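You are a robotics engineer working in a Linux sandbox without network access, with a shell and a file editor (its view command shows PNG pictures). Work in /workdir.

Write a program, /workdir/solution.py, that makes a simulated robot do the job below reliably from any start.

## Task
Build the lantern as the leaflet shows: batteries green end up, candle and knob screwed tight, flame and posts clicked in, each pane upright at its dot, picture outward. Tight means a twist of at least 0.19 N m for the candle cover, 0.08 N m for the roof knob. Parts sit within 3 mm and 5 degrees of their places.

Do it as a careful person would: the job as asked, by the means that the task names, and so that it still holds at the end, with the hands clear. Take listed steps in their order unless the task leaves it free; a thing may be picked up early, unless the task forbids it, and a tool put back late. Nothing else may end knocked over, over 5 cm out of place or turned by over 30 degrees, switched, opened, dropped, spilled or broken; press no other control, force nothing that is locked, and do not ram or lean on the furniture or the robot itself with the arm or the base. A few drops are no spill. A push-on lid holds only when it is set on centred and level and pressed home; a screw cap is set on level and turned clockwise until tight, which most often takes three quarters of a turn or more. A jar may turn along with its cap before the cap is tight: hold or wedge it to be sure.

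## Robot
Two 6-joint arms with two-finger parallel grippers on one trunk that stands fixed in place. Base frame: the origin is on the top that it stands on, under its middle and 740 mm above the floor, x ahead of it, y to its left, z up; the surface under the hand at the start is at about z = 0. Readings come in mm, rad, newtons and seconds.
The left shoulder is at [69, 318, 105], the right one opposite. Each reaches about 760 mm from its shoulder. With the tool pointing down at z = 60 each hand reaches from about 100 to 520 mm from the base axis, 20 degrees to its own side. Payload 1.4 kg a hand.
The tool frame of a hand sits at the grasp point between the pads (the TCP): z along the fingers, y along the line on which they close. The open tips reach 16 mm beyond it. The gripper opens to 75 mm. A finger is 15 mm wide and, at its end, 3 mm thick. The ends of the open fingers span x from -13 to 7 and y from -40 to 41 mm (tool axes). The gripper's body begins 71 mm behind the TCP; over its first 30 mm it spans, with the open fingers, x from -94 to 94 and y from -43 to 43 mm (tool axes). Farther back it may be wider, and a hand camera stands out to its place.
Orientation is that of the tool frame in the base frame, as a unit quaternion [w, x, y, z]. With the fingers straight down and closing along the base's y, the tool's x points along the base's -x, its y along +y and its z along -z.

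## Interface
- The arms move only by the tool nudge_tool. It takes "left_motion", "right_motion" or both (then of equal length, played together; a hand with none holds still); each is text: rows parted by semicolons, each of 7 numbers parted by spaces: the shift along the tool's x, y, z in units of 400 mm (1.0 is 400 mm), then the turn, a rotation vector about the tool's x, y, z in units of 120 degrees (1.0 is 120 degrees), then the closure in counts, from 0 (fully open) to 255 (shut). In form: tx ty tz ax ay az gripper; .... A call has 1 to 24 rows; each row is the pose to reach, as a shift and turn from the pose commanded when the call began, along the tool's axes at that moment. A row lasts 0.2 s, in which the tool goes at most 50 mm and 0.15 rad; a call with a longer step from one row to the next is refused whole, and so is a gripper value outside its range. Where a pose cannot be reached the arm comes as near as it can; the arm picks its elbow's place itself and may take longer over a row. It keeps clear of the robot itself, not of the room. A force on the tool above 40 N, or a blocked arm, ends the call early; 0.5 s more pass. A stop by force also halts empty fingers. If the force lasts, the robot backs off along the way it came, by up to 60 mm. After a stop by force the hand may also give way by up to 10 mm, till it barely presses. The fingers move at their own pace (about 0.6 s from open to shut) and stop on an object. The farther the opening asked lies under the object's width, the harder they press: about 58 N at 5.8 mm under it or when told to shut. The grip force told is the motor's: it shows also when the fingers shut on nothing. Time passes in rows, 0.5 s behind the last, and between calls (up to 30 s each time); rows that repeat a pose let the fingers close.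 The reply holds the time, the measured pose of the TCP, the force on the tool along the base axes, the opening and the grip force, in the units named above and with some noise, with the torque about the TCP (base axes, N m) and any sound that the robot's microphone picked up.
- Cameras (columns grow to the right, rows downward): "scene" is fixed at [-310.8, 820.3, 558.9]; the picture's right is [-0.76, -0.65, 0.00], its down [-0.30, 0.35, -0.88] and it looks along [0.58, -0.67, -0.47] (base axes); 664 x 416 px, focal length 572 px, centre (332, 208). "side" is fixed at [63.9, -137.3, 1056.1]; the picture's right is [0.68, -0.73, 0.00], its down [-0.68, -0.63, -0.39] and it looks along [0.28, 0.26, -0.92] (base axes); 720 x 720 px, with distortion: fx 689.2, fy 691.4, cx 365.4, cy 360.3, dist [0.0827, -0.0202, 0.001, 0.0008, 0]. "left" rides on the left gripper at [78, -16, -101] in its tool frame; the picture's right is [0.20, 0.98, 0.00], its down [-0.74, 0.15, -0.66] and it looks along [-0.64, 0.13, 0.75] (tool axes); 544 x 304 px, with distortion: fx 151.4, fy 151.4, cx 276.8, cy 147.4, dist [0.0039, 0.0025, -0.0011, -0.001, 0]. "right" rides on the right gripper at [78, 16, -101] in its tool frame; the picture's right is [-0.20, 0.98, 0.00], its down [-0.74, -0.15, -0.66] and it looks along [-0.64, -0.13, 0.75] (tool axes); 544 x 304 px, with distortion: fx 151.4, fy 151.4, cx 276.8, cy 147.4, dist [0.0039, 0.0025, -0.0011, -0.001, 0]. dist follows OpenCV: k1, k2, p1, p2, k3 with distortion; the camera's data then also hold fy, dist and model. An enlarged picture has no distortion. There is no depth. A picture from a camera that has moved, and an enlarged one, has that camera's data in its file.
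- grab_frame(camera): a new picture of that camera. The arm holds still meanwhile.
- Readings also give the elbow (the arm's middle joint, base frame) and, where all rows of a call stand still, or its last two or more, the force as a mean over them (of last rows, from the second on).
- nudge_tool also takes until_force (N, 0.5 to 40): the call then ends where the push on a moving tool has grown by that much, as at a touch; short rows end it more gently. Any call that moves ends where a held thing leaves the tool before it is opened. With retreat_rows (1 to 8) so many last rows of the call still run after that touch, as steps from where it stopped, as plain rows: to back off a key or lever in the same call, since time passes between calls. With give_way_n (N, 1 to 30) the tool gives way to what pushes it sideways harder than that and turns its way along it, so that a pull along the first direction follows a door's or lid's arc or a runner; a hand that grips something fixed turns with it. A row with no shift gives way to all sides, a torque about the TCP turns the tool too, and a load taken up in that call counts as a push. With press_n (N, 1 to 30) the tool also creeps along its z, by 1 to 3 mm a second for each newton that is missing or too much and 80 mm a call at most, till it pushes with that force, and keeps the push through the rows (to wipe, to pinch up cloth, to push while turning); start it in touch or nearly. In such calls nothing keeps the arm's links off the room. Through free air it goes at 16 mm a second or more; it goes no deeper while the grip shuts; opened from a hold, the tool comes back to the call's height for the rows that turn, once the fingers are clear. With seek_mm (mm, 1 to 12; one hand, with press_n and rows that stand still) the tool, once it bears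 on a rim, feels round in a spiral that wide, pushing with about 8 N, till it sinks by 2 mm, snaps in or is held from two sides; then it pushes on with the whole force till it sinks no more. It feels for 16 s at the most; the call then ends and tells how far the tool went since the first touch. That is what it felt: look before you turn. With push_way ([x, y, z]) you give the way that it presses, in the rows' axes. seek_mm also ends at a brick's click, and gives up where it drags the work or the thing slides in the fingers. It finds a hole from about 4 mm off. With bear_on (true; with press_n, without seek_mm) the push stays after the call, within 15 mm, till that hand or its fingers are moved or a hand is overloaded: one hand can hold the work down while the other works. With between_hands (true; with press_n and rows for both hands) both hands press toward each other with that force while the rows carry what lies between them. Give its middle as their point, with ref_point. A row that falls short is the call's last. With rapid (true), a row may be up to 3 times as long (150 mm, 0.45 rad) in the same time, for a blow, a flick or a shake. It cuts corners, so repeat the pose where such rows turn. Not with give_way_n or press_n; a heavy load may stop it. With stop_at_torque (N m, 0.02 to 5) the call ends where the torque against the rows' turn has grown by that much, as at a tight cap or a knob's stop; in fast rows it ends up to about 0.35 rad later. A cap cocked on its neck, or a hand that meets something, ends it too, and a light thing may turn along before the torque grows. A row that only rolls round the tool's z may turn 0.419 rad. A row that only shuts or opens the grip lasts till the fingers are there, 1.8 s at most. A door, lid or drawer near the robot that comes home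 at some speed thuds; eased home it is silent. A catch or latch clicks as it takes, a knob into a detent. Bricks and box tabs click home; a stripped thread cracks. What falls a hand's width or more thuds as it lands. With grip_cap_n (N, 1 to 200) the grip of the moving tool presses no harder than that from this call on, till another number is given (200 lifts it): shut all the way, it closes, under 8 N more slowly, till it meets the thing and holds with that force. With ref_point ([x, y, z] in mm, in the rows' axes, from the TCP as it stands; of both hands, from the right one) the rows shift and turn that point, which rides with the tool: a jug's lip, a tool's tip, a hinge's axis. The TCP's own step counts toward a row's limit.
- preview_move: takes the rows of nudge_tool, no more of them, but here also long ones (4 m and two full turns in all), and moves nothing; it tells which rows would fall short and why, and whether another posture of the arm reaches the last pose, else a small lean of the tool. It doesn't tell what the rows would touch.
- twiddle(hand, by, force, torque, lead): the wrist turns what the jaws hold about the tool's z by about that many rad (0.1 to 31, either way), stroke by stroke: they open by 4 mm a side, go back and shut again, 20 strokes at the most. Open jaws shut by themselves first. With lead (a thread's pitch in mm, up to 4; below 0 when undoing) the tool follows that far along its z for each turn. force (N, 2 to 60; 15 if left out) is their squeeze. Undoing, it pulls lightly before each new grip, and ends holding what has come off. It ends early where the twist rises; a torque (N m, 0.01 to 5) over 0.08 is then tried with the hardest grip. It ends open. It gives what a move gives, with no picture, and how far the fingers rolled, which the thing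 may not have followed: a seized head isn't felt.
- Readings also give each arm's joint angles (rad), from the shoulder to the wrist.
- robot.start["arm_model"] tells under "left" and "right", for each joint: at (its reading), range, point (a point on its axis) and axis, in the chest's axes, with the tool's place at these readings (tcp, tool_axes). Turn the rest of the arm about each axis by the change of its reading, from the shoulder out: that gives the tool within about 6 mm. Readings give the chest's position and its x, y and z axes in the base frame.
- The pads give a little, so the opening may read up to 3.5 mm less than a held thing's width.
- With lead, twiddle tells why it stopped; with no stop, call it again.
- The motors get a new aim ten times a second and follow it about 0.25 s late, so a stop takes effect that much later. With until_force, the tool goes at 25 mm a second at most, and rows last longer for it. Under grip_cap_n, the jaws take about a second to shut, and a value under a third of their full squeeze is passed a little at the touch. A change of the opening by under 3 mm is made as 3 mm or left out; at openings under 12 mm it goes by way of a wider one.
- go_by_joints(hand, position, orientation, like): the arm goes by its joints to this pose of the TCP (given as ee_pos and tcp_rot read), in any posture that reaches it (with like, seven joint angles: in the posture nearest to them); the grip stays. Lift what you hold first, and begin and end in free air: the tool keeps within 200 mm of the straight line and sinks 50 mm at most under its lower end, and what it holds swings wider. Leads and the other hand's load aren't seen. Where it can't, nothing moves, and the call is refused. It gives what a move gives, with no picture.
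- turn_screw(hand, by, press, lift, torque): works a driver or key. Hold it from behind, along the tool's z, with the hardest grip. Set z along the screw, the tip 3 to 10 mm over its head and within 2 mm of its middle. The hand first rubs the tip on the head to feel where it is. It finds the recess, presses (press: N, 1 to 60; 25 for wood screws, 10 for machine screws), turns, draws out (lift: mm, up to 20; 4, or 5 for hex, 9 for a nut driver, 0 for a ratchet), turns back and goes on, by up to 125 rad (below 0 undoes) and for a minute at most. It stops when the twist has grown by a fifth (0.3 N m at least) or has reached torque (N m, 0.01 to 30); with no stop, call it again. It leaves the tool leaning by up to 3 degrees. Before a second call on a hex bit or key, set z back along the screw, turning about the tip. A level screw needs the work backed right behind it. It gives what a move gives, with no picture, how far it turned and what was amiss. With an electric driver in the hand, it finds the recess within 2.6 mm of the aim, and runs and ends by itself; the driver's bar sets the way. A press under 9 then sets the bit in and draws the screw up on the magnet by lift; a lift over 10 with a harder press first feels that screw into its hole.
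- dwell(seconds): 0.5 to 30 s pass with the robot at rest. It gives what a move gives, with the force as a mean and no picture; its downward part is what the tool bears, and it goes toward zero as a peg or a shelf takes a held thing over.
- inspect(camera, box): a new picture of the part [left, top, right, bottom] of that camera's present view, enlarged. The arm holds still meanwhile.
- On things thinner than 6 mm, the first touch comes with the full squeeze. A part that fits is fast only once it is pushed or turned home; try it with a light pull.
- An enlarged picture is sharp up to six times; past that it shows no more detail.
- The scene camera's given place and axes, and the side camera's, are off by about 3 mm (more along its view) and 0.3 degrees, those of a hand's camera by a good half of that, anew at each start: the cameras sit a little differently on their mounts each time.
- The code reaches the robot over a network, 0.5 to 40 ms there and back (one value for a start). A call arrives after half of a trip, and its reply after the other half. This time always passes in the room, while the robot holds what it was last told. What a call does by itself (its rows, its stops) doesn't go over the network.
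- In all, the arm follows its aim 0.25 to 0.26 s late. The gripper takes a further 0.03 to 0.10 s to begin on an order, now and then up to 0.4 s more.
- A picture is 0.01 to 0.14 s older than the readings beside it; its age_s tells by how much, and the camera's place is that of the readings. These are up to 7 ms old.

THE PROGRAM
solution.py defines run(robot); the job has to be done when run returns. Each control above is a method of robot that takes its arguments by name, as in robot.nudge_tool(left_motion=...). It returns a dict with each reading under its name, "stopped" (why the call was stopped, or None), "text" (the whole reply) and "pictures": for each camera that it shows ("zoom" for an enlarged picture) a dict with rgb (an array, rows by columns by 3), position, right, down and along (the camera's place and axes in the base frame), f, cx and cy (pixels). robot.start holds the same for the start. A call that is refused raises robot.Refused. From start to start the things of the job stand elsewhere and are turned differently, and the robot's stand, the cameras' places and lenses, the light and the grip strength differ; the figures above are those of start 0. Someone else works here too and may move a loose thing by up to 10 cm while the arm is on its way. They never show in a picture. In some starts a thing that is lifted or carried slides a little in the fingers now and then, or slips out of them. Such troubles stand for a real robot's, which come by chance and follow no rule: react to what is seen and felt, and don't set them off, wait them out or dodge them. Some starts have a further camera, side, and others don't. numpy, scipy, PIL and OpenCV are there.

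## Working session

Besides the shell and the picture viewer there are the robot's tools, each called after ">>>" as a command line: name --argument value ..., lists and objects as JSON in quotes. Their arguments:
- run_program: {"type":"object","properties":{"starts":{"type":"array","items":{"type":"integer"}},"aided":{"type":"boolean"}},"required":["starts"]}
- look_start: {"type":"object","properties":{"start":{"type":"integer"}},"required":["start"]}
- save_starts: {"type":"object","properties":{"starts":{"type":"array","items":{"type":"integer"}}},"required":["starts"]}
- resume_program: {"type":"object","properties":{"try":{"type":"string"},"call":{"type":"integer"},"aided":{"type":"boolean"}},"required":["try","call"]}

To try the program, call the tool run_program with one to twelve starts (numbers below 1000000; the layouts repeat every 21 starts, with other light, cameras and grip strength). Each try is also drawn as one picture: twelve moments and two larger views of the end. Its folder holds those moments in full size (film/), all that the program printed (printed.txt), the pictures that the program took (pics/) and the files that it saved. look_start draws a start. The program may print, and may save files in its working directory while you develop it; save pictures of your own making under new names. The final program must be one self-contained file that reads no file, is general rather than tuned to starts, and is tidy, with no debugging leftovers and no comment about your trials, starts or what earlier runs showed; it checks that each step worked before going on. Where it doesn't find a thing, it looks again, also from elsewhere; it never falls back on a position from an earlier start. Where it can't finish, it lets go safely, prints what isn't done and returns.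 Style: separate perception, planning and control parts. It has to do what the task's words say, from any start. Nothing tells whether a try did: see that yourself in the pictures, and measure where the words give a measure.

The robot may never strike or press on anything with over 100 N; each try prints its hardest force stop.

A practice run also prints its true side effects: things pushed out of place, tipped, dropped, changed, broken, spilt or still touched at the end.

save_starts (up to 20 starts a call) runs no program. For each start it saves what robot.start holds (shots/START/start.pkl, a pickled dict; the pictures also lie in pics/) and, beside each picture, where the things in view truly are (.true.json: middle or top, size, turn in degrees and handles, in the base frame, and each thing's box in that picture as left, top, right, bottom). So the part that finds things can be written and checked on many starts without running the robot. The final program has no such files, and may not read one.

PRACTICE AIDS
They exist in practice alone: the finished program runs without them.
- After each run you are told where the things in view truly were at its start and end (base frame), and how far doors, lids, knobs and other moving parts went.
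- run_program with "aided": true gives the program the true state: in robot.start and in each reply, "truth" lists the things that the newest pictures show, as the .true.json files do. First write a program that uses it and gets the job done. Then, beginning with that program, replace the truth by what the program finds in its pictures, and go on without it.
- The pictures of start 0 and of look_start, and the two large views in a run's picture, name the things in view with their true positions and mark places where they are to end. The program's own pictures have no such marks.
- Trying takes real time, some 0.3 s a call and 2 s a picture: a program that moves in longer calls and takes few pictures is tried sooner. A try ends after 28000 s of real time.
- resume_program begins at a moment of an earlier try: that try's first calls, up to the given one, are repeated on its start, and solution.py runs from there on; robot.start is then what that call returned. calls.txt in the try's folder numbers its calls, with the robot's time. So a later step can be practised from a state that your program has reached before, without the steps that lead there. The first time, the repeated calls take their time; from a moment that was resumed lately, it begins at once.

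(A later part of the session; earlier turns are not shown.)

>>> run_program --starts '[213,214,215,216,217,219,220,225,227,229,231,239]'

```text
start 213: the program ran to its end; ended at 907 s after 904 calls; force stops 0; side effects: none; picture: runs/062_start213/film.png
truly, at the start (base frame, mm): lantern base middle [276.0, 205.0, 19.0], turned 172.0 degrees; battery middle [125.0, -58.0, 25.0], turned 1.0 degrees; battery middle [201.0, 82.0, 25.0], turned 163.0 degrees; battery middle [175.0, -62.0, 25.0], turned -125.0 degrees; giraffe pane middle [257.0, 365.0, 60.0], turned -70.0 degrees; fish pane middle [296.0, 506.0, 60.0], turned -70.0 degrees; flower pane middle [221.0, 479.0, 60.0], turned -70.0 degrees; butterfly pane middle [337.0, 393.0, 60.0], turned -70.0 degrees; top frame middle [462.0, -121.0, 22.0], turned -109.0 degrees; lantern roof middle [479.0, 105.0, 35.0], turned -90.0 degrees; candle cover middle [358.0, 52.0, 31.0], turned -64.0 degrees; flame tip middle [415.0, 260.0, 6.0], turned -89.0 degrees; lantern post middle [502.0, 535.0, 71.0], turned -108.0 degrees; lantern post middle [486.0, 486.0, 71.0], turned -108.0 degrees; lantern post middle [470.0, 436.0, 71.0], turned -108.0 degrees; lantern post middle [454.0, 387.0, 71.0], turned -108.0 degrees
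truly, at the end (base frame, mm): lantern base middle [295.0, 191.0, 19.0], turned 41.0 degrees; battery middle [307.0, 202.0, 49.0], turned -62.0 degrees; battery middle [282.0, 180.0, 49.0], turned 88.0 degrees; battery middle [295.0, 191.0, 49.0], turned 156.0 degrees; giraffe pane middle [327.0, 155.0, 79.0], turned 41.0 degrees; fish pane middle [331.0, 223.0, 79.0], turned 131.0 degrees; flower pane middle [263.0, 227.0, 79.0], turned -139.0 degrees; butterfly pane middle [259.0, 159.0, 79.0], turned -49.0 degrees; top frame middle [465.0, -121.0, 22.0], turned -105.0 degrees; lantern roof middle [479.0, 105.0, 35.0], turned -90.0 degrees; candle cover middle [295.0, 191.0, 55.0], turned 7.0 degrees; flame tip middle [295.0, 191.0, 97.0], turned -4.0 degrees; lantern post middle [290.0, 124.0, 77.0], turned 41.0 degrees; lantern post middle [227.0, 196.0, 77.0], turned 131.0 degrees; lantern post middle [299.0, 259.0, 77.0], turned 132.0 degrees; lantern post middle [362.0, 187.0, 77.0], turned 131.0 degrees
The candle cover stands still under a twist of 0.57 N m.
Another go at the top frame: the top frame has slipped out of the fingers.
Another go at the top frame: no free way for the right arm.
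Another go at the top frame: the top frame is not where it was expected.
Another go at the top frame: no free way for the right arm.
Another go at the top frame: the top frame is not where it was expected.
Another go at the top frame: no free way for the right arm.
Another go at the top frame: the top frame is not where it was expected.
Not done: top frame and the steps after it (no free way for the right arm).

start 214: the program ran to its end; ended at 1100 s after 1208 calls; force stops 0; side effects: none; picture: runs/062_start214/film.png
truly, at the start (base frame, mm): lantern base middle [307.0, -70.0, 19.0], turned -90.0 degrees; battery middle [352.0, -221.0, 25.0], turned 39.0 degrees; battery middle [316.0, -212.0, 25.0], turned -38.0 degrees; battery middle [149.0, -434.0, 25.0], turned 99.0 degrees; giraffe pane middle [272.0, 84.0, 60.0], turned -80.0 degrees; fish pane middle [333.0, 217.0, 60.0], turned -80.0 degrees; flower pane middle [255.0, 203.0, 60.0], turned -80.0 degrees; butterfly pane middle [355.0, 99.0, 60.0], turned -80.0 degrees; top frame middle [463.0, -382.0, 22.0], turned -62.0 degrees; lantern roof middle [470.0, -151.0, 35.0], turned 6.0 degrees; candle cover middle [139.0, -196.0, 31.0], turned -138.0 degrees; flame tip middle [319.0, -470.0, 6.0], turned -134.0 degrees; lantern post middle [526.0, 297.0, 71.0], turned -112.0 degrees; lantern post middle [507.0, 248.0, 71.0], turned -112.0 degrees; lantern post middle [487.0, 200.0, 71.0], turned -112.0 degrees; lantern post middle [468.0, 152.0, 71.0], turned -112.0 degrees
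truly, at the end (base frame, mm): lantern base middle [281.0, -74.0, 19.0], turned 35.0 degrees; battery middle [281.0, -74.0, 49.0], turned -165.0 degrees; battery middle [267.0, -84.0, 49.0], turned 160.0 degrees; battery middle [294.0, -64.0, 49.0], turned 46.0 degrees; giraffe pane middle [309.0, -113.0, 79.0], turned 36.0 degrees; fish pane middle [320.0, -46.0, 79.0], turned 126.0 degrees; flower pane middle [253.0, -35.0, 79.0], turned -144.0 degrees; butterfly pane middle [242.0, -102.0, 79.0], turned -55.0 degrees; top frame middle [281.0, -74.0, 138.0], turned -55.0 degrees; lantern roof middle [281.0, -74.0, 170.0], turned -56.0 degrees; candle cover middle [281.0, -74.0, 55.0], turned -180.0 degrees; flame tip middle [281.0, -74.0, 97.0], turned -25.0 degrees; lantern post middle [269.0, -141.0, 77.0], turned 35.0 degrees; lantern post middle [214.0, -63.0, 77.0], turned 34.0 degrees; lantern post middle [292.0, -7.0, 77.0], turned -56.0 degrees; lantern post middle [348.0, -86.0, 77.0], turned -56.0 degrees
The candle cover stands still under a twist of 0.62 N m.
The knob stands still under a twist of 0.40 N m.
The lantern is built.

start 215: the program ran to its end; ended at 1108 s after 1220 calls; force stops 0; side effects: none; picture: runs/062_start215/film.png
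truly, at the start (base frame, mm): lantern base middle [306.0, 183.0, 19.0], turned -90.0 degrees; battery middle [123.0, 88.0, 25.0], turned -28.0 degrees; battery middle [297.0, 284.0, 25.0], turned -24.0 degrees; battery middle [314.0, -6.0, 25.0], turned -148.0 degrees; giraffe pane middle [274.0, 392.0, 60.0], turned -94.0 degrees; fish pane middle [366.0, 506.0, 60.0], turned -94.0 degrees; flower pane middle [287.0, 512.0, 60.0], turned -94.0 degrees; butterfly pane middle [358.0, 386.0, 60.0], turned -94.0 degrees; top frame middle [451.0, -71.0, 22.0], turned -77.0 degrees; lantern roof middle [480.0, 102.0, 35.0], turned -87.0 degrees; candle cover middle [432.0, 238.0, 31.0], turned -58.0 degrees; flame tip middle [166.0, 190.0, 6.0], turned 84.0 degrees; lantern post middle [507.0, 517.0, 71.0], turned -100.0 degrees; lantern post middle [498.0, 465.0, 71.0], turned -100.0 degrees; lantern post middle [489.0, 414.0, 71.0], turned -100.0 degrees; lantern post middle [480.0, 363.0, 71.0], turned -100.0 degrees
truly, at the end (base frame, mm): lantern base middle [286.0, 206.0, 19.0], turned -114.0 degrees; battery middle [286.0, 206.0, 49.0], turned -6.0 degrees; battery middle [293.0, 221.0, 49.0], turned -123.0 degrees; battery middle [279.0, 191.0, 49.0], turned 157.0 degrees; giraffe pane middle [242.0, 225.0, 79.0], turned -114.0 degrees; fish pane middle [267.0, 162.0, 79.0], turned -24.0 degrees; flower pane middle [329.0, 187.0, 79.0], turned 66.0 degrees; butterfly pane middle [305.0, 250.0, 79.0], turned 156.0 degrees; top frame middle [286.0, 206.0, 138.0], turned -24.0 degrees; lantern roof middle [286.0, 206.0, 170.0], turned -115.0 degrees; candle cover middle [286.0, 206.0, 55.0], turned 82.0 degrees; flame tip middle [286.0, 206.0, 96.0],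 turned -175.0 degrees; lantern post middle [262.0, 270.0, 77.0], turned -25.0 degrees; lantern post middle [349.0, 230.0, 77.0], turned -114.0 degrees; lantern post middle [310.0, 143.0, 77.0], turned -114.0 degrees; lantern post middle [223.0, 182.0, 77.0], turned -115.0 degrees
The candle cover stands still under a twist of 0.42 N m.
The knob stands still under a twist of 0.45 N m.
The lantern is built.

start 216: the program ran to its end; ended at 1113 s after 1188 calls; force stops 0; side effects: none; picture: runs/062_start216/film.png
truly, at the start (base frame, mm): lantern base middle [316.0, 129.0, 19.0], turned -119.0 degrees; battery middle [488.0, 60.0, 25.0], turned 119.0 degrees; battery middle [184.0, 237.0, 25.0], turned 97.0 degrees; battery middle [431.0, -5.0, 25.0], turned -165.0 degrees; giraffe pane middle [303.0, 338.0, 60.0], turned -96.0 degrees; fish pane middle [399.0, 448.0, 60.0], turned -96.0 degrees; flower pane middle [320.0, 457.0, 59.0], turned -96.0 degrees; butterfly pane middle [381.0, 330.0, 59.0], turned -96.0 degrees; top frame middle [443.0, -167.0, 22.0], turned -105.0 degrees; lantern roof middle [496.0, 177.0, 35.0], turned 0.0 degrees; candle cover middle [293.0, -247.0, 31.0], turned -27.0 degrees; flame tip middle [164.0, 69.0, 6.0], turned 146.0 degrees; lantern post middle [471.0, 457.0, 71.0], turned -87.0 degrees; lantern post middle [474.0, 405.0, 71.0], turned -87.0 degrees; lantern post middle [476.0, 353.0, 71.0], turned -87.0 degrees; lantern post middle [479.0, 302.0, 71.0], turned -87.0 degrees
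truly, at the end (base frame, mm): lantern base middle [320.0, 142.0, 19.0], turned -141.0 degrees; battery middle [319.0, 142.0, 49.0], turned 99.0 degrees; battery middle [332.0, 152.0, 49.0], turned 119.0 degrees; battery middle [307.0, 131.0, 49.0], turned -156.0 degrees; giraffe pane middle [289.0, 179.0, 79.0], turned -141.0 degrees; fish pane middle [283.0, 111.0, 79.0], turned -51.0 degrees; flower pane middle [350.0, 105.0, 79.0], turned 39.0 degrees; butterfly pane middle [357.0, 172.0, 79.0], turned 129.0 degrees; top frame middle [320.0, 142.0, 138.0], turned -51.0 degrees; lantern roof middle [320.0, 142.0, 170.0], turned 38.0 degrees; candle cover middle [320.0, 142.0, 55.0], turned 178.0 degrees; flame tip middle [320.0, 142.0, 96.0], turned -109.0 degrees; lantern post middle [327.0, 209.0, 77.0], turned -51.0 degrees; lantern post middle [387.0, 135.0, 77.0], turned -141.0 degrees; lantern post middle [313.0, 74.0, 77.0], turned -141.0 degrees; lantern post middle [252.0, 149.0, 77.0], turned -140.0 degrees
The candle cover stands still under a twist of 0.50 N m.
Another go at the roof: the roof is not where it was expected.
The knob stands still under a twist of 0.44 N m.
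The lantern is built.

start 217: the program ran to its end; ended at 1062 s after 1172 calls; force stops 0; side effects: none; picture: runs/062_start217/film.png
truly, at the start (base frame, mm): lantern base middle [308.0, 174.0, 19.0], turned -94.0 degrees; battery middle [296.0, -211.0, 25.0], turned -179.0 degrees; battery middle [347.0, -24.0, 25.0], turned 177.0 degrees; battery middle [179.0, -92.0, 25.0], turned -75.0 degrees; giraffe pane middle [298.0, 388.0, 60.0], turned -100.0 degrees; fish pane middle [402.0, 491.0, 60.0], turned -100.0 degrees; flower pane middle [324.0, 505.0, 60.0], turned -100.0 degrees; butterfly pane middle [381.0, 373.0, 60.0], turned -100.0 degrees; top frame middle [454.0, -51.0, 22.0], turned -82.0 degrees; lantern roof middle [467.0, 152.0, 35.0], turned 93.0 degrees; candle cover middle [172.0, 204.0, 31.0], turned 91.0 degrees; flame tip middle [186.0, 30.0, 6.0], turned -24.0 degrees; lantern post middle [484.0, 512.0, 71.0], turned -87.0 degrees; lantern post middle [487.0, 460.0, 71.0], turned -87.0 degrees; lantern post middle [490.0, 408.0, 71.0], turned -87.0 degrees; lantern post middle [493.0, 356.0, 71.0], turned -87.0 degrees
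truly, at the end (base frame, mm): lantern base middle [291.0, 202.0, 19.0], turned -91.0 degrees; battery middle [291.0, 219.0, 49.0], turned -123.0 degrees; battery middle [291.0, 202.0, 49.0], turned -12.0 degrees; giraffe pane middle [243.0, 203.0, 79.0], turned -91.0 degrees; fish pane middle [291.0, 155.0, 79.0], turned -1.0 degrees; flower pane middle [339.0, 202.0, 79.0], turned 89.0 degrees; butterfly pane middle [292.0, 250.0, 79.0], turned 179.0 degrees; top frame middle [291.0, 202.0, 138.0], turned -91.0 degrees; lantern roof middle [291.0, 202.0, 170.0], turned 88.0 degrees; candle cover middle [291.0, 202.0, 55.0], turned -103.0 degrees; flame tip middle [291.0, 202.0, 97.0], turned -107.0 degrees; lantern post middle [244.0, 251.0, 77.0], turned -91.0 degrees; lantern post middle [340.0, 250.0, 77.0], turned -91.0 degrees; lantern post middle [338.0, 154.0, 77.0], turned -90.0 degrees; lantern post middle [242.0, 155.0, 77.0], turned -90.0 degrees; roof knob middle [291.0, 202.0, 208.0], turned -24.0 degrees
The candle cover stands still under a twist of 0.56 N m.
Another go at the roof: the roof is not where it was expected.
The knob stands still under a twist of 0.39 N m.
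The lantern is built.

start 219: the program ran to its end; ended at 1226 s after 1269 calls; force stops 0; side effects: none; picture: runs/062_start219/film.png
truly, at the start (base frame, mm): lantern base middle [195.0, -146.0, 19.0], turned 7.0 degrees; battery middle [333.0, -114.0, 25.0], turned -149.0 degrees; battery middle [321.0, -477.0, 25.0], turned 139.0 degrees; battery middle [328.0, -260.0, 25.0], turned -171.0 degrees; giraffe pane middle [275.0, 43.0, 60.0], turned -93.0 degrees; fish pane middle [366.0, 158.0, 60.0], turned -93.0 degrees; flower pane middle [286.0, 162.0, 60.0], turned -93.0 degrees; butterfly pane middle [359.0, 38.0, 60.0], turned -93.0 degrees; top frame middle [480.0, -454.0, 22.0], turned -81.0 degrees; lantern roof middle [449.0, -252.0, 35.0], turned -102.0 degrees; candle cover middle [252.0, -571.0, 31.0], turned 47.0 degrees; flame tip middle [361.0, -541.0, 6.0], turned -10.0 degrees; lantern post middle [520.0, 148.0, 71.0], turned -96.0 degrees; lantern post middle [514.0, 96.0, 71.0], turned -96.0 degrees; lantern post middle [509.0, 45.0, 71.0], turned -96.0 degrees; lantern post middle [503.0, -7.0, 71.0], turned -96.0 degrees
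truly, at the end (base frame, mm): lantern base middle [213.0, -143.0, 19.0], turned -45.0 degrees; battery middle [213.0, -143.0, 49.0], turned -176.0 degrees; battery middle [201.0, -131.0, 49.0], turned 140.0 degrees; battery middle [225.0, -154.0, 49.0], turned 146.0 degrees; giraffe pane middle [180.0, -177.0, 79.0], turned -44.0 degrees; fish pane middle [248.0, -176.0, 79.0], turned 46.0 degrees; flower pane middle [247.0, -108.0, 79.0], turned 136.0 degrees; butterfly pane middle [179.0, -109.0, 79.0], turned -135.0 degrees; top frame middle [213.0, -143.0, 138.0], turned -45.0 degrees; lantern roof middle [213.0, -143.0, 170.0], turned -46.0 degrees; candle cover middle [213.0, -143.0, 55.0], turned -72.0 degrees; flame tip middle [213.0, -143.0, 97.0], turned 46.0 degrees; lantern post middle [214.0, -210.0, 77.0], turned 135.0 degrees; lantern post middle [281.0, -142.0, 77.0], turned 135.0 degrees; lantern post middle [213.0, -75.0, 77.0], turned 136.0 degrees; lantern post middle [145.0, -143.0, 77.0], turned 136.0 degrees
The candle cover stands still under a twist of 0.55 N m.
Another go at the post 4: the right arm was stopped on its way: out of reach.
Another go at the fish pane: the fish pane is not where it was expected.
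Another go at the roof: the roof is not where it was expected.
The knob stands still under a twist of 0.29 N m.
The lantern is built.

start 220: the program ran to its end; ended at 1029 s after 1112 calls; force stops 0; side effects: none; picture: runs/062_start220/film.png
truly, at the start (base frame, mm): lantern base middle [186.0, -12.0, 19.0], turned -103.0 degrees; battery middle [149.0, -326.0, 25.0], turned 96.0 degrees; battery middle [496.0, -132.0, 25.0], turned -93.0 degrees; battery middle [441.0, -140.0, 25.0], turned 171.0 degrees; giraffe pane middle [230.0, 178.0, 60.0], turned -96.0 degrees; fish pane middle [326.0, 288.0, 60.0], turned -96.0 degrees; flower pane middle [247.0, 297.0, 60.0], turned -96.0 degrees; butterfly pane middle [314.0, 169.0, 60.0], turned -96.0 degrees; top frame middle [377.0, -309.0, 22.0], turned -79.0 degrees; lantern roof middle [407.0, -5.0, 35.0], turned 54.0 degrees; candle cover middle [342.0, -156.0, 31.0], turned -54.0 degrees; flame tip middle [511.0, -199.0, 6.0], turned -173.0 degrees; lantern post middle [460.0, 292.0, 71.0], turned -102.0 degrees; lantern post middle [450.0, 241.0, 71.0], turned -102.0 degrees; lantern post middle [439.0, 190.0, 71.0], turned -102.0 degrees; lantern post middle [428.0, 139.0, 71.0], turned -102.0 degrees
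truly, at the end (base frame, mm): lantern base middle [163.0, -17.0, 19.0], turned -51.0 degrees; battery middle [152.0, -5.0, 49.0], turned -90.0 degrees; battery middle [173.0, -30.0, 49.0], turned -6.0 degrees; battery middle [163.0, -17.0, 49.0], turned -103.0 degrees; giraffe pane middle [125.0, -48.0, 79.0], turned -50.0 degrees; fish pane middle [193.0, -54.0, 79.0], turned 40.0 degrees; flower pane middle [200.0, 13.0, 79.0], turned 129.0 degrees; butterfly pane middle [133.0, 20.0, 79.0], turned -141.0 degrees; top frame middle [163.0, -17.0, 138.0], turned -51.0 degrees; lantern roof middle [163.0, -17.0, 170.0], turned 38.0 degrees; candle cover middle [163.0, -17.0, 55.0], turned -148.0 degrees; flame tip middle [163.0, -17.0, 96.0], turned -129.0 degrees; lantern post middle [170.0, 50.0, 77.0], turned -51.0 degrees; lantern post middle [156.0, -85.0, 77.0], turned -141.0 degrees; lantern post middle [231.0, -24.0, 77.0], turned -51.0 degrees; lantern post middle [95.0, -11.0, 77.0], turned -51.0 degrees
Another go at the second battery: the left arm was stopped on its way: out of reach.
The candle cover stands still under a twist of 0.54 N m.
The knob stands still under a twist of 0.33 N m.
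The lantern is built.

start 225: the program ran to its end; ended at 957 s after 1073 calls; force stops 0; side effects: none; picture: runs/062_start225/film.png
truly, at the start (base frame, mm): lantern base middle [292.0, -66.0, 19.0], turned -82.0 degrees; battery middle [186.0, -44.0, 25.0], turned 56.0 degrees; battery middle [128.0, -321.0, 25.0], turned 118.0 degrees; battery middle [406.0, -243.0, 25.0], turned -41.0 degrees; giraffe pane middle [188.0, 114.0, 60.0], turned -88.0 degrees; fish pane middle [267.0, 237.0, 60.0], turned -88.0 degrees; flower pane middle [187.0, 234.0, 60.0], turned -88.0 degrees; butterfly pane middle [272.0, 117.0, 60.0], turned -88.0 degrees; top frame middle [495.0, -358.0, 22.0], turned -96.0 degrees; lantern roof middle [471.0, -85.0, 35.0], turned -5.0 degrees; candle cover middle [464.0, -242.0, 31.0], turned -94.0 degrees; flame tip middle [376.0, -285.0, 6.0], turned 170.0 degrees; lantern post middle [471.0, 195.0, 71.0], turned -103.0 degrees; lantern post middle [460.0, 144.0, 71.0], turned -103.0 degrees; lantern post middle [449.0, 94.0, 71.0], turned -103.0 degrees; lantern post middle [437.0, 43.0, 71.0], turned -103.0 degrees
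truly, at the end (base frame, mm): lantern base middle [291.0, -45.0, 19.0], turned -150.0 degrees; battery middle [291.0, -46.0, 49.0], turned -35.0 degrees; battery middle [276.0, -54.0, 49.0], turned 14.0 degrees; battery middle [305.0, -37.0, 49.0], turned -28.0 degrees; giraffe pane middle [267.0, -3.0, 79.0], turned -150.0 degrees; fish pane middle [373.0, 225.0, 2.0], turned -31.0 degrees; flower pane middle [187.0, 234.0, 59.0], turned -88.0 degrees; butterfly pane middle [272.0, 117.0, 60.0], turned -88.0 degrees; top frame middle [495.0, -358.0, 22.0], turned -96.0 degrees; lantern roof middle [471.0, -85.0, 35.0], turned -5.0 degrees; candle cover middle [291.0, -45.0, 55.0], turned 55.0 degrees; flame tip middle [291.0, -45.0, 96.0], turned 138.0 degrees; lantern post middle [225.0, -27.0, 77.0], turned 120.0 degrees; lantern post middle [356.0, -64.0, 77.0], turned -151.0 degrees; lantern post middle [309.0, 20.0, 77.0], turned 119.0 degrees; lantern post middle [273.0, -111.0, 77.0], turned 120.0 degrees
The candle cover stands still under a twist of 0.45 N m.
Another go at the fish pane: the fish pane does not go in.
Another go at the fish pane: the fish pane is stuck.
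Another go at the fish pane: the fish pane cannot be brought over its seat.
Another go at the fish pane: the fish pane cannot be brought over its seat.
Another go at the fish pane: the fish pane is stuck.
Another go at the fish pane: the fish pane is stuck.
Another go at the fish pane: the fish pane is stuck.
Not done: fish pane and the steps after it (the fish pane is stuck).

start 227: the program ran to its end; ended at 1040 s after 1128 calls; force stops 0; side effects: none; picture: runs/062_start227/film.png
truly, at the start (base frame, mm): lantern base middle [307.0, -181.0, 19.0], turned 178.0 degrees; battery middle [466.0, -164.0, 25.0], turned -97.0 degrees; battery middle [470.0, -94.0, 25.0], turned 32.0 degrees; battery middle [287.0, -67.0, 25.0], turned -88.0 degrees; giraffe pane middle [242.0, 15.0, 60.0], turned -66.0 degrees; fish pane middle [270.0, 159.0, 60.0], turned -66.0 degrees; flower pane middle [197.0, 127.0, 60.0], turned -66.0 degrees; butterfly pane middle [319.0, 50.0, 60.0], turned -66.0 degrees; top frame middle [474.0, -472.0, 22.0], turned -110.0 degrees; lantern roof middle [473.0, -270.0, 35.0], turned -80.0 degrees; candle cover middle [187.0, -542.0, 31.0], turned 32.0 degrees; flame tip middle [253.0, -580.0, 6.0], turned -130.0 degrees; lantern post middle [466.0, 217.0, 71.0], turned -111.0 degrees; lantern post middle [448.0, 168.0, 71.0], turned -111.0 degrees; lantern post middle [430.0, 119.0, 71.0], turned -111.0 degrees; lantern post middle [411.0, 71.0, 71.0], turned -111.0 degrees
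truly, at the end (base frame, mm): lantern base middle [291.0, -156.0, 19.0], turned -38.0 degrees; battery middle [291.0, -156.0, 49.0], turned 61.0 degrees; battery middle [304.0, -166.0, 49.0], turned 160.0 degrees; battery middle [277.0, -146.0, 49.0], turned 39.0 degrees; giraffe pane middle [262.0, -194.0, 79.0], turned -37.0 degrees; fish pane middle [329.0, -185.0, 79.0], turned 52.0 degrees; flower pane middle [321.0, -118.0, 79.0], turned 142.0 degrees; butterfly pane middle [253.0, -126.0, 79.0], turned -127.0 degrees; top frame middle [291.0, -156.0, 138.0], turned -38.0 degrees; lantern roof middle [291.0, -156.0, 170.0], turned -39.0 degrees; candle cover middle [291.0, -156.0, 55.0], turned 85.0 degrees; flame tip middle [291.0, -156.0, 96.0], turned -39.0 degrees; lantern post middle [224.0, -164.0, 77.0], turned 51.0 degrees; lantern post middle [300.0, -223.0, 77.0], turned -39.0 degrees; lantern post middle [282.0, -88.0, 77.0], turned -39.0 degrees; lantern post middle [358.0, -147.0, 77.0], turned -38.0 degrees
The candle cover stands still under a twist of 0.52 N m.
The knob stands still under a twist of 0.46 N m.
The lantern is built.

start 229: the program ran to its end; ended at 1141 s after 1322 calls; force stops 0; side effects: none; picture: runs/062_start229/film.png
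truly, at the start (base frame, mm): lantern base middle [198.0, 24.0, 19.0], turned -100.0 degrees; battery middle [523.0, -340.0, 25.0], turned 94.0 degrees; battery middle [182.0, 167.0, 25.0], turned -68.0 degrees; battery middle [363.0, 19.0, 25.0], turned 108.0 degrees; giraffe pane middle [236.0, 223.0, 60.0], turned -90.0 degrees; fish pane middle [320.0, 343.0, 60.0], turned -90.0 degrees; flower pane middle [240.0, 343.0, 60.0], turned -90.0 degrees; butterfly pane middle [320.0, 223.0, 60.0], turned -90.0 degrees; top frame middle [450.0, -241.0, 22.0], turned -88.0 degrees; lantern roof middle [467.0, -63.0, 35.0], turned -84.0 degrees; candle cover middle [349.0, -120.0, 31.0], turned -90.0 degrees; flame tip middle [270.0, -221.0, 22.0], turned 101.0 degrees; lantern post middle [441.0, 366.0, 71.0], turned -72.0 degrees; lantern post middle [457.0, 316.0, 71.0], turned -72.0 degrees; lantern post middle [473.0, 267.0, 71.0], turned -72.0 degrees; lantern post middle [489.0, 217.0, 71.0], turned -72.0 degrees
truly, at the end (base frame, mm): lantern base middle [174.0, 31.0, 19.0], turned -20.0 degrees; battery middle [158.0, 37.0, 49.0], turned -90.0 degrees; battery middle [190.0, 26.0, 49.0], turned 33.0 degrees; battery middle [174.0, 31.0, 49.0], turned -164.0 degrees; giraffe pane middle [158.0, -14.0, 79.0], turned -20.0 degrees; fish pane middle [219.0, 15.0, 79.0], turned 70.0 degrees; flower pane middle [190.0, 77.0, 79.0], turned 160.0 degrees; butterfly pane middle [129.0, 47.0, 79.0], turned -109.0 degrees; top frame middle [174.0, 31.0, 138.0], turned -20.0 degrees; lantern roof middle [174.0, 31.0, 170.0], turned -21.0 degrees; candle cover middle [174.0, 31.0, 55.0], turned -155.0 degrees; flame tip middle [174.0, 31.0, 97.0], turned 171.0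 degrees; lantern post middle [203.0, -30.0, 77.0], turned -109.0 degrees; lantern post middle [235.0, 60.0, 77.0], turned -19.0 degrees; lantern post middle [145.0, 93.0, 77.0], turned -20.0 degrees; lantern post middle [112.0, 2.0, 77.0], turned -20.0 degrees
Another go at the third battery: the battery does not go in.
The candle cover stands still under a twist of 0.56 N m.
The knob stands still under a twist of 0.39 N m.
The lantern is built.

start 231: the program ran to its end; ended at 1104 s after 1204 calls; force stops 0; side effects: none; picture: runs/062_start231/film.png
truly, at the start (base frame, mm): lantern base middle [221.0, 150.0, 19.0], turned -102.0 degrees; battery middle [282.0, -222.0, 25.0], turned -90.0 degrees; battery middle [339.0, 188.0, 25.0], turned -105.0 degrees; battery middle [167.0, 41.0, 25.0], turned -52.0 degrees; giraffe pane middle [173.0, 376.0, 60.0], turned -118.0 degrees; fish pane middle [304.0, 443.0, 60.0], turned -118.0 degrees; flower pane middle [234.0, 480.0, 60.0], turned -118.0 degrees; butterfly pane middle [248.0, 337.0, 60.0], turned -118.0 degrees; top frame middle [469.0, -102.0, 22.0], turned -74.0 degrees; lantern roof middle [475.0, 148.0, 35.0], turned -83.0 degrees; candle cover middle [103.0, -57.0, 31.0], turned -174.0 degrees; flame tip middle [330.0, -76.0, 6.0], turned 18.0 degrees; lantern post middle [463.0, 445.0, 71.0], turned -114.0 degrees; lantern post middle [443.0, 397.0, 71.0], turned -114.0 degrees; lantern post middle [422.0, 350.0, 71.0], turned -114.0 degrees; lantern post middle [401.0, 302.0, 71.0], turned -114.0 degrees
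truly, at the end (base frame, mm): lantern base middle [262.0, 155.0, 19.0], turned -172.0 degrees; battery middle [246.0, 152.0, 49.0], turned -83.0 degrees; battery middle [262.0, 154.0, 49.0], turned 162.0 degrees; battery middle [279.0, 157.0, 49.0], turned 136.0 degrees; giraffe pane middle [255.0, 202.0, 79.0], turned -172.0 degrees; fish pane middle [215.0, 148.0, 79.0], turned -82.0 degrees; flower pane middle [269.0, 107.0, 79.0], turned 8.0 degrees; butterfly pane middle [310.0, 161.0, 79.0], turned 98.0 degrees; top frame middle [262.0, 155.0, 138.0], turned -83.0 degrees; lantern roof middle [262.0, 155.0, 170.0], turned -174.0 degrees; candle cover middle [262.0, 155.0, 55.0], turned -32.0 degrees; flame tip middle [262.0, 155.0, 96.0], turned 127.0 degrees; lantern post middle [303.0, 209.0, 77.0], turned -83.0 degrees; lantern post middle [317.0, 113.0, 77.0], turned -173.0 degrees; lantern post middle [221.0, 100.0, 77.0], turned -172.0 degrees; lantern post middle [208.0, 196.0, 77.0], turned -173.0 degrees
The candle cover stands still under a twist of 0.49 N m.
Another go at the flame: the left arm was stopped on its way: out of reach.
The knob stands still under a twist of 0.53 N m.
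The lantern is built.

start 239: the program ran to its end; ended at 441 s after 647 calls; force stops 0; side effects: none; picture: runs/062_start239/film.png
truly, at the start (base frame, mm): lantern base middle [254.0, -158.0, 19.0], turned 43.0 degrees; battery middle [436.0, -323.0, 25.0], turned -76.0 degrees; battery middle [172.0, -376.0, 25.0], turned -107.0 degrees; battery middle [371.0, -369.0, 25.0], turned 154.0 degrees; giraffe pane middle [285.0, 37.0, 60.0], turned -100.0 degrees; fish pane middle [389.0, 140.0, 60.0], turned -100.0 degrees; flower pane middle [310.0, 154.0, 60.0], turned -100.0 degrees; butterfly pane middle [368.0, 22.0, 60.0], turned -100.0 degrees; top frame middle [472.0, -466.0, 22.0], turned -90.0 degrees; lantern roof middle [465.0, -170.0, 35.0], turned 15.0 degrees; candle cover middle [376.0, -309.0, 31.0], turned -82.0 degrees; flame tip middle [142.0, -315.0, 6.0], turned -166.0 degrees; lantern post middle [559.0, 171.0, 71.0], turned -111.0 degrees; lantern post middle [540.0, 122.0, 71.0], turned -111.0 degrees; lantern post middle [522.0, 73.0, 71.0], turned -111.0 degrees; lantern post middle [503.0, 25.0, 71.0], turned -111.0 degrees
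truly, at the end (base frame, mm): lantern base middle [250.0, -154.0, 19.0], turned 31.0 degrees; battery middle [251.0, -154.0, 49.0], turned -31.0 degrees; battery middle [237.0, -163.0, 49.0], turned -1.0 degrees; battery middle [265.0, -145.0, 49.0], turned -131.0 degrees; giraffe pane middle [285.0, 37.0, 60.0], turned -100.0 degrees; fish pane middle [389.0, 140.0, 60.0], turned -100.0 degrees; flower pane middle [310.0, 154.0, 60.0], turned -100.0 degrees; butterfly pane middle [368.0, 22.0, 60.0], turned -100.0 degrees; top frame middle [472.0, -466.0, 22.0], turned -90.0 degrees; lantern roof middle [465.0, -170.0, 35.0], turned 15.0 degrees; candle cover middle [250.0, -154.0, 55.0], turned 127.0 degrees; flame tip middle [310.0, -277.0, 6.0], turned 38.0 degrees; lantern post middle [559.0, 171.0, 71.0], turned -111.0 degrees; lantern post middle [540.0, 122.0, 71.0], turned -111.0 degrees; lantern post middle [522.0, 73.0, 71.0], turned -111.0 degrees; lantern post middle [503.0, 25.0, 71.0], turned -111.0 degrees
The candle cover stands still under a twist of 0.47 N m.
Another go at the flame: the flame is not where it was expected.
Another go at the flame: the flame is not where it was expected.
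Another go at the flame: the flame is not to be found.
Another go at the flame: the flame is not where it was expected.
Another go at the flame: the right arm was stopped on its way: stopped in row 1 (right hand): the held thing left the tool; the commanded pose is now the measured one.
Another go at the flame: no way to bring the flame to its seat.
Another go at the flame: no way to bring the flame to its seat.
Not done: flame and the steps after it (no way to bring the flame to its seat).
```

```bash
cd /workdir && md5sum solution.py dev/final_solution.py && wc -l src/*.py && ls runs | tail -20 && df -h . | tail -1
```

```text
5c5b21d23b9e0c0c6995623d1351431a  solution.py
5c5b21d23b9e0c0c6995623d1351431a  dev/final_solution.py
   163 src/a_geometry.py
   185 src/b_shape.py
   123 src/c_parts.py
   166 src/d_robot.py
   230 src/e_fit.py
   234 src/f_belief.py
   165 src/g_eyes.py
   393 src/h_find.py
   513 src/i_plan.py
   190 src/j_control.py
   462 src/k_skills.py
   112 src/l_scout.py
   198 src/m_job.py
  3134 total
054_start203
055_start203
056_start204
057_start204
058_start205
059_start205
060_start206
061_start206
062_start213
062_start214
062_start215
062_start216
062_start217
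062_start219
062_start220
062_start225
062_start227
062_start229
062_start231
062_start239
/dev/vda        252G   11G   71G  13% /
```

```bash
cd /workdir && cat src/m_job.py
```

```text
# ============================================================================
# The job
# ============================================================================

def leaflet_steps(base):
    """The seats in the order of the leaflet's steps. A seat is made up once the earlier ones are filled."""
    for name, x in (("middle", 0), ("second", -1), ("third", 1)):
        yield Seat(BATTERY, base, shift(x * CELL_PITCH, 0, CELL_FLOOR), (14,), 0.6, [base], name=f"{name} battery")
    cover = Seat(COVER, base, shift(0, 0, BASE_TOP), (51, 14), 1.0, [base], twist=0.38, pitch=3.0)
    yield cover
    yield Seat(FLAME, cover.occupant, shift(0, 0, 55), (7,), 0.5, [cover.occupant, base], clicks=True)
    marks = [base]
    for k, (x, y) in enumerate(CORNERS):
        post = Seat(POST, base, shift(x * POST_PITCH, y * POST_PITCH, BASE_TOP), (12,), 0.9, [base], clicks=True, name=f"post {k + 1}")
        yield post
        marks.append(post.occupant)
    for k, colour in enumerate(SIDES):
        yield Seat(PANES[colour], base, turn_z(k * math.pi / 2) @ shift(0, -POST_PITCH, BASE_TOP), (110,), 1.5, marks)
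    frame = Seat(FRAME, base, shift(0, 0, POST_TOP), (7,), 1.1, marks)
    yield frame
    roof = Seat(ROOF, frame.occupant, shift(0, 0, 1.5), (6.5,), 1.4, [frame.occupant] + marks)
    yield roof
    yield Seat(KNOB, roof.occupant, shift(0, 0, 62.2), (7.5,), 0.6, [roof.occupant], twist=0.2, pitch=0.95)


class Job:
    """Works through the leaflet, one checked step after the other."""

    def __init__(self, robot):
        self.belief = Belief(robot.start)
        self.eyes, self.arms = Eyes(robot, self.belief), Arms(robot, self.belief)
        self.worker, self.scout = Worker(self.belief, self.eyes, self.arms), Scout(self.belief, self.eyes, self.arms)
        self.base, self.area, self.doing = None, None, "finding the parts"

    def build(self):
        self.prepare()
        for seat in leaflet_steps(self.base):
            self.doing = seat.name
            self.complete(seat)

    def prepare(self):
        self.scout.survey()
        finder = self.scout.finder
        self.base = finder.loose(BASE)[0]
        spots = np.array([self.belief.frame(t)[:3, 3] * (1, 1, 0) for t in self.belief.things if t.kind is not BAR])
        self.area = Solid(np.vstack([spots - 9 * UP, spots + 9 * UP]))
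        trace("found", [(t.kind.name, self.belief.frame(t)[:3, 3].round().tolist(), round(finder.merit(t), 1)) for t in finder.loose()])

    def in_hand(self):
        return self.belief.held("left") or self.belief.held("right")

    def complete(self, seat):
        """Keeps at one step until its part sits right."""
        troubles, self.belief.wariness = [], 0.0
        for _ in range(16):
            try:
                if troubles and not troubles[-1].mended:
                    self.mend(troubles[-1], seat)
                if self.worker.filled(seat):
                    trace("DONE", self.doing, self.worker.offset(seat.occupant, seat))
                    seat.occupant.fixed = True
                    return self.belief.put(seat.occupant, seat.place(self.belief), spreads(0.25, 0.25, 0.004, 0.004), seat.parent)
                self.advance(seat)
            except (Trouble, self.arms.robot.Refused) as trouble:
                trace("TROUBLE", self.doing, repr(trouble))
                troubles.append(trouble if isinstance(trouble, Trouble) else Trouble(trouble))
                if len(troubles) > 7:
                    raise
                print(f"Another go at the {seat.name}: {trouble}.")
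        raise Trouble(f"the {seat.name} does not come to sit right")

    def supply(self, kind):
        """The parts of a kind that are still to be built in."""
        things = [t for t in self.belief.things if t.kind is kind and root_of(t) is not self.base]
        if not things:
            raise Trouble(f"no {kind.name} is left")
        if all(root_of(t).lost for t in things):
            raise Lost(root_of(things[0]))
        return [t for t in things if not root_of(t).lost]

    def resting_place(self, thing):
        """Where a held part can be left as it hangs: cost and the tool's pose there."""
        return plan_rest(self.belief, thing, pose(self.belief.frame(thing)[:3, :3]), [], self.area)

    def options(self, seat):
        """The moves that lead toward filling an empty seat: cost, skill and its arguments."""
        belief, worker, kind, held = self.belief, self.worker, seat.kind, self.in_hand()
        if held:
            thing, cost, options = held, np.inf, [(turn_costs(belief, held, seat).min() + RISKY, worker.insert, (held, seat))]
            if kind is not FLAME and np.isfinite(seat_costs(belief, held.parent, held, seat, worker.grip[None])[0]):
                effort, tool = plan_rest(belief, held, shift(), [worker.grip], self.area)
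                options.append((effort, worker.straighten, (held, tool)))
            if kind is not POST and kind not in PANES.values():
                effort, tool = self.resting_place(held)
                options.append((effort + 4, worker.set_down, (held, tool)))
        else:
            (cost, hand, grip), thing = min(((plan_transfer(belief, t, seat), t) for t in self.supply(kind)), key=lambda plan: plan[0][0])
            cost += crowding(belief, self.base)
            options = [(cost, worker.pick, (thing, hand, grip))]
        parts = belief.family(self.base)
        handles = [t for t in parts if t.kind is POST] or [t for t in parts if t.kind is COVER]
        if cost > 2.5 and handles and kind not in (FRAME, ROOF, KNOB):
            effort, goal = plan_lantern(belief, self.base, thing, seat, self.area)
            options.append((effort, worker.slide, (self.base, handles, goal)))
        if cost > 4 and thing.parent is None and kind not in PANES.values():
            effort, *stopover = plan_stopover(belief, thing, seat, self.area)
            options.append((effort + 2, worker.shift_over, (thing, *stopover)))
        return [option for option in options if np.isfinite(option[0])]

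    def advance(self, seat):
        """Makes the next move toward filling a seat."""
        worker, held = self.worker, self.in_hand()
        if held and seat.moves[-2:] != [worker.insert] * 2 and np.isfinite(turn_costs(self.belief, held, seat)).any():
            seat.moves.append(worker.insert)
            return worker.insert(held, seat)
        if seat.occupant:
            thing, seat.fast = seat.occupant, False
            cost, hand, grip = plan_regrip(self.belief, thing, seat)
            trace("again", seat.name, cost, worker.offset(thing, seat))
            if not np.isfinite(cost):
                raise Trouble(f"no grip on the {seat.name}")
            if worker.entered(seat):
                return worker.refit(thing, seat, hand, grip)
            worker.pick(thing, hand, grip)
            seat.occupant = None
            return None
        options = sorted(self.options(seat), key=lambda option: option[0] + 3 * seat.moves.count(option[1]))
        trace("plan", seat.name, [(o[1].__name__, round(float(o[0]), 1)) for o in options], *[(o[2][1], round(180 - tilt_of(o[2][2]) / DEG)) for o in options[:1] if o[1] in (worker.pick, worker.shift_over)])
        if not options:
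            raise Trouble(f"no way to bring the {seat.name} to its seat")
        _, skill, arguments = options[0]
        seat.moves.append(skill)
        return skill(*arguments)

    def mend(self, trouble, seat):
        """Gets the hands clear after a trouble, and finds again what was lost in it."""
        belief, worker, thing = self.belief, self.worker, getattr(trouble, "thing", None)
        if isinstance(trouble, Dropped) and thing.parent in HANDS:
            aside, height = worker.offset(thing, seat)
            if aside < 5 and height < seat.mouths[0] + 22:
                worker.leave_in(thing, seat, 0)
            elif thing.kind in PANES.values():
                rack, slot = thing.home
                belief.put(thing, belief.frame(rack) @ slot, spreads(2, 2, 0.05, 0.02), rack)
            else:
                self.give_up(thing, seat)
        for hand in HANDS:
            worker.withdraw(hand)
        if thing and root_of(thing).parent in HANDS:
            worker.find_in_hand(thing)
        elif thing:
            self.scout.recover(root_of(thing))
            if thing.parent is not None and not self.scout.behold(thing) and not self.has_sunk(thing, seat):
                self.give_up(thing, seat)
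                self.scout.recover(thing)
        trouble.mended = True

    def has_sunk(self, thing, seat):
        """Looks whether a part that was believed to stand high in its seat is at the bottom of it."""
        if thing is not seat.occupant or self.worker.offset(thing, seat)[1] < 3:
            return False
        self.worker.leave_in(thing, seat, 0)
        return self.scout.behold(thing)

    def give_up(self, thing, seat):
        """Takes in that a thing has fallen somewhere."""
        self.belief.put(thing, flattened(self.belief.frame(thing)), spreads(30, 0.2, 0.01, 1))
        thing.lost = True
        if seat.occupant is thing:
            seat.occupant, seat.fast = None, False

    def unload(self, hand):
        """Lays what a hand holds on a free spot of the table."""
        thing = self.belief.held(hand)
        if thing:
            cost, tool = self.resting_place(thing)
            if np.isfinite(cost):
                self.worker.set_down(thing, tool)

    def leave(self):
        """Puts down whatever is held and takes both hands clear."""
        for hand in HANDS:
            for move in (self.worker.withdraw, self.unload, lambda h: self.arms.go(h, REST)):
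                with contextlib.suppress(Trouble, self.arms.robot.Refused):
                    move(hand)


def run(robot):
    job = Job(robot)
    try:
        job.build()
    except (Trouble, robot.Refused, ValueError, LookupError) as trouble:
        print(f"Not done: {job.doing} and the steps after it ({trouble}).")
    else:
        print("The lantern is built.")
    job.leave()
```

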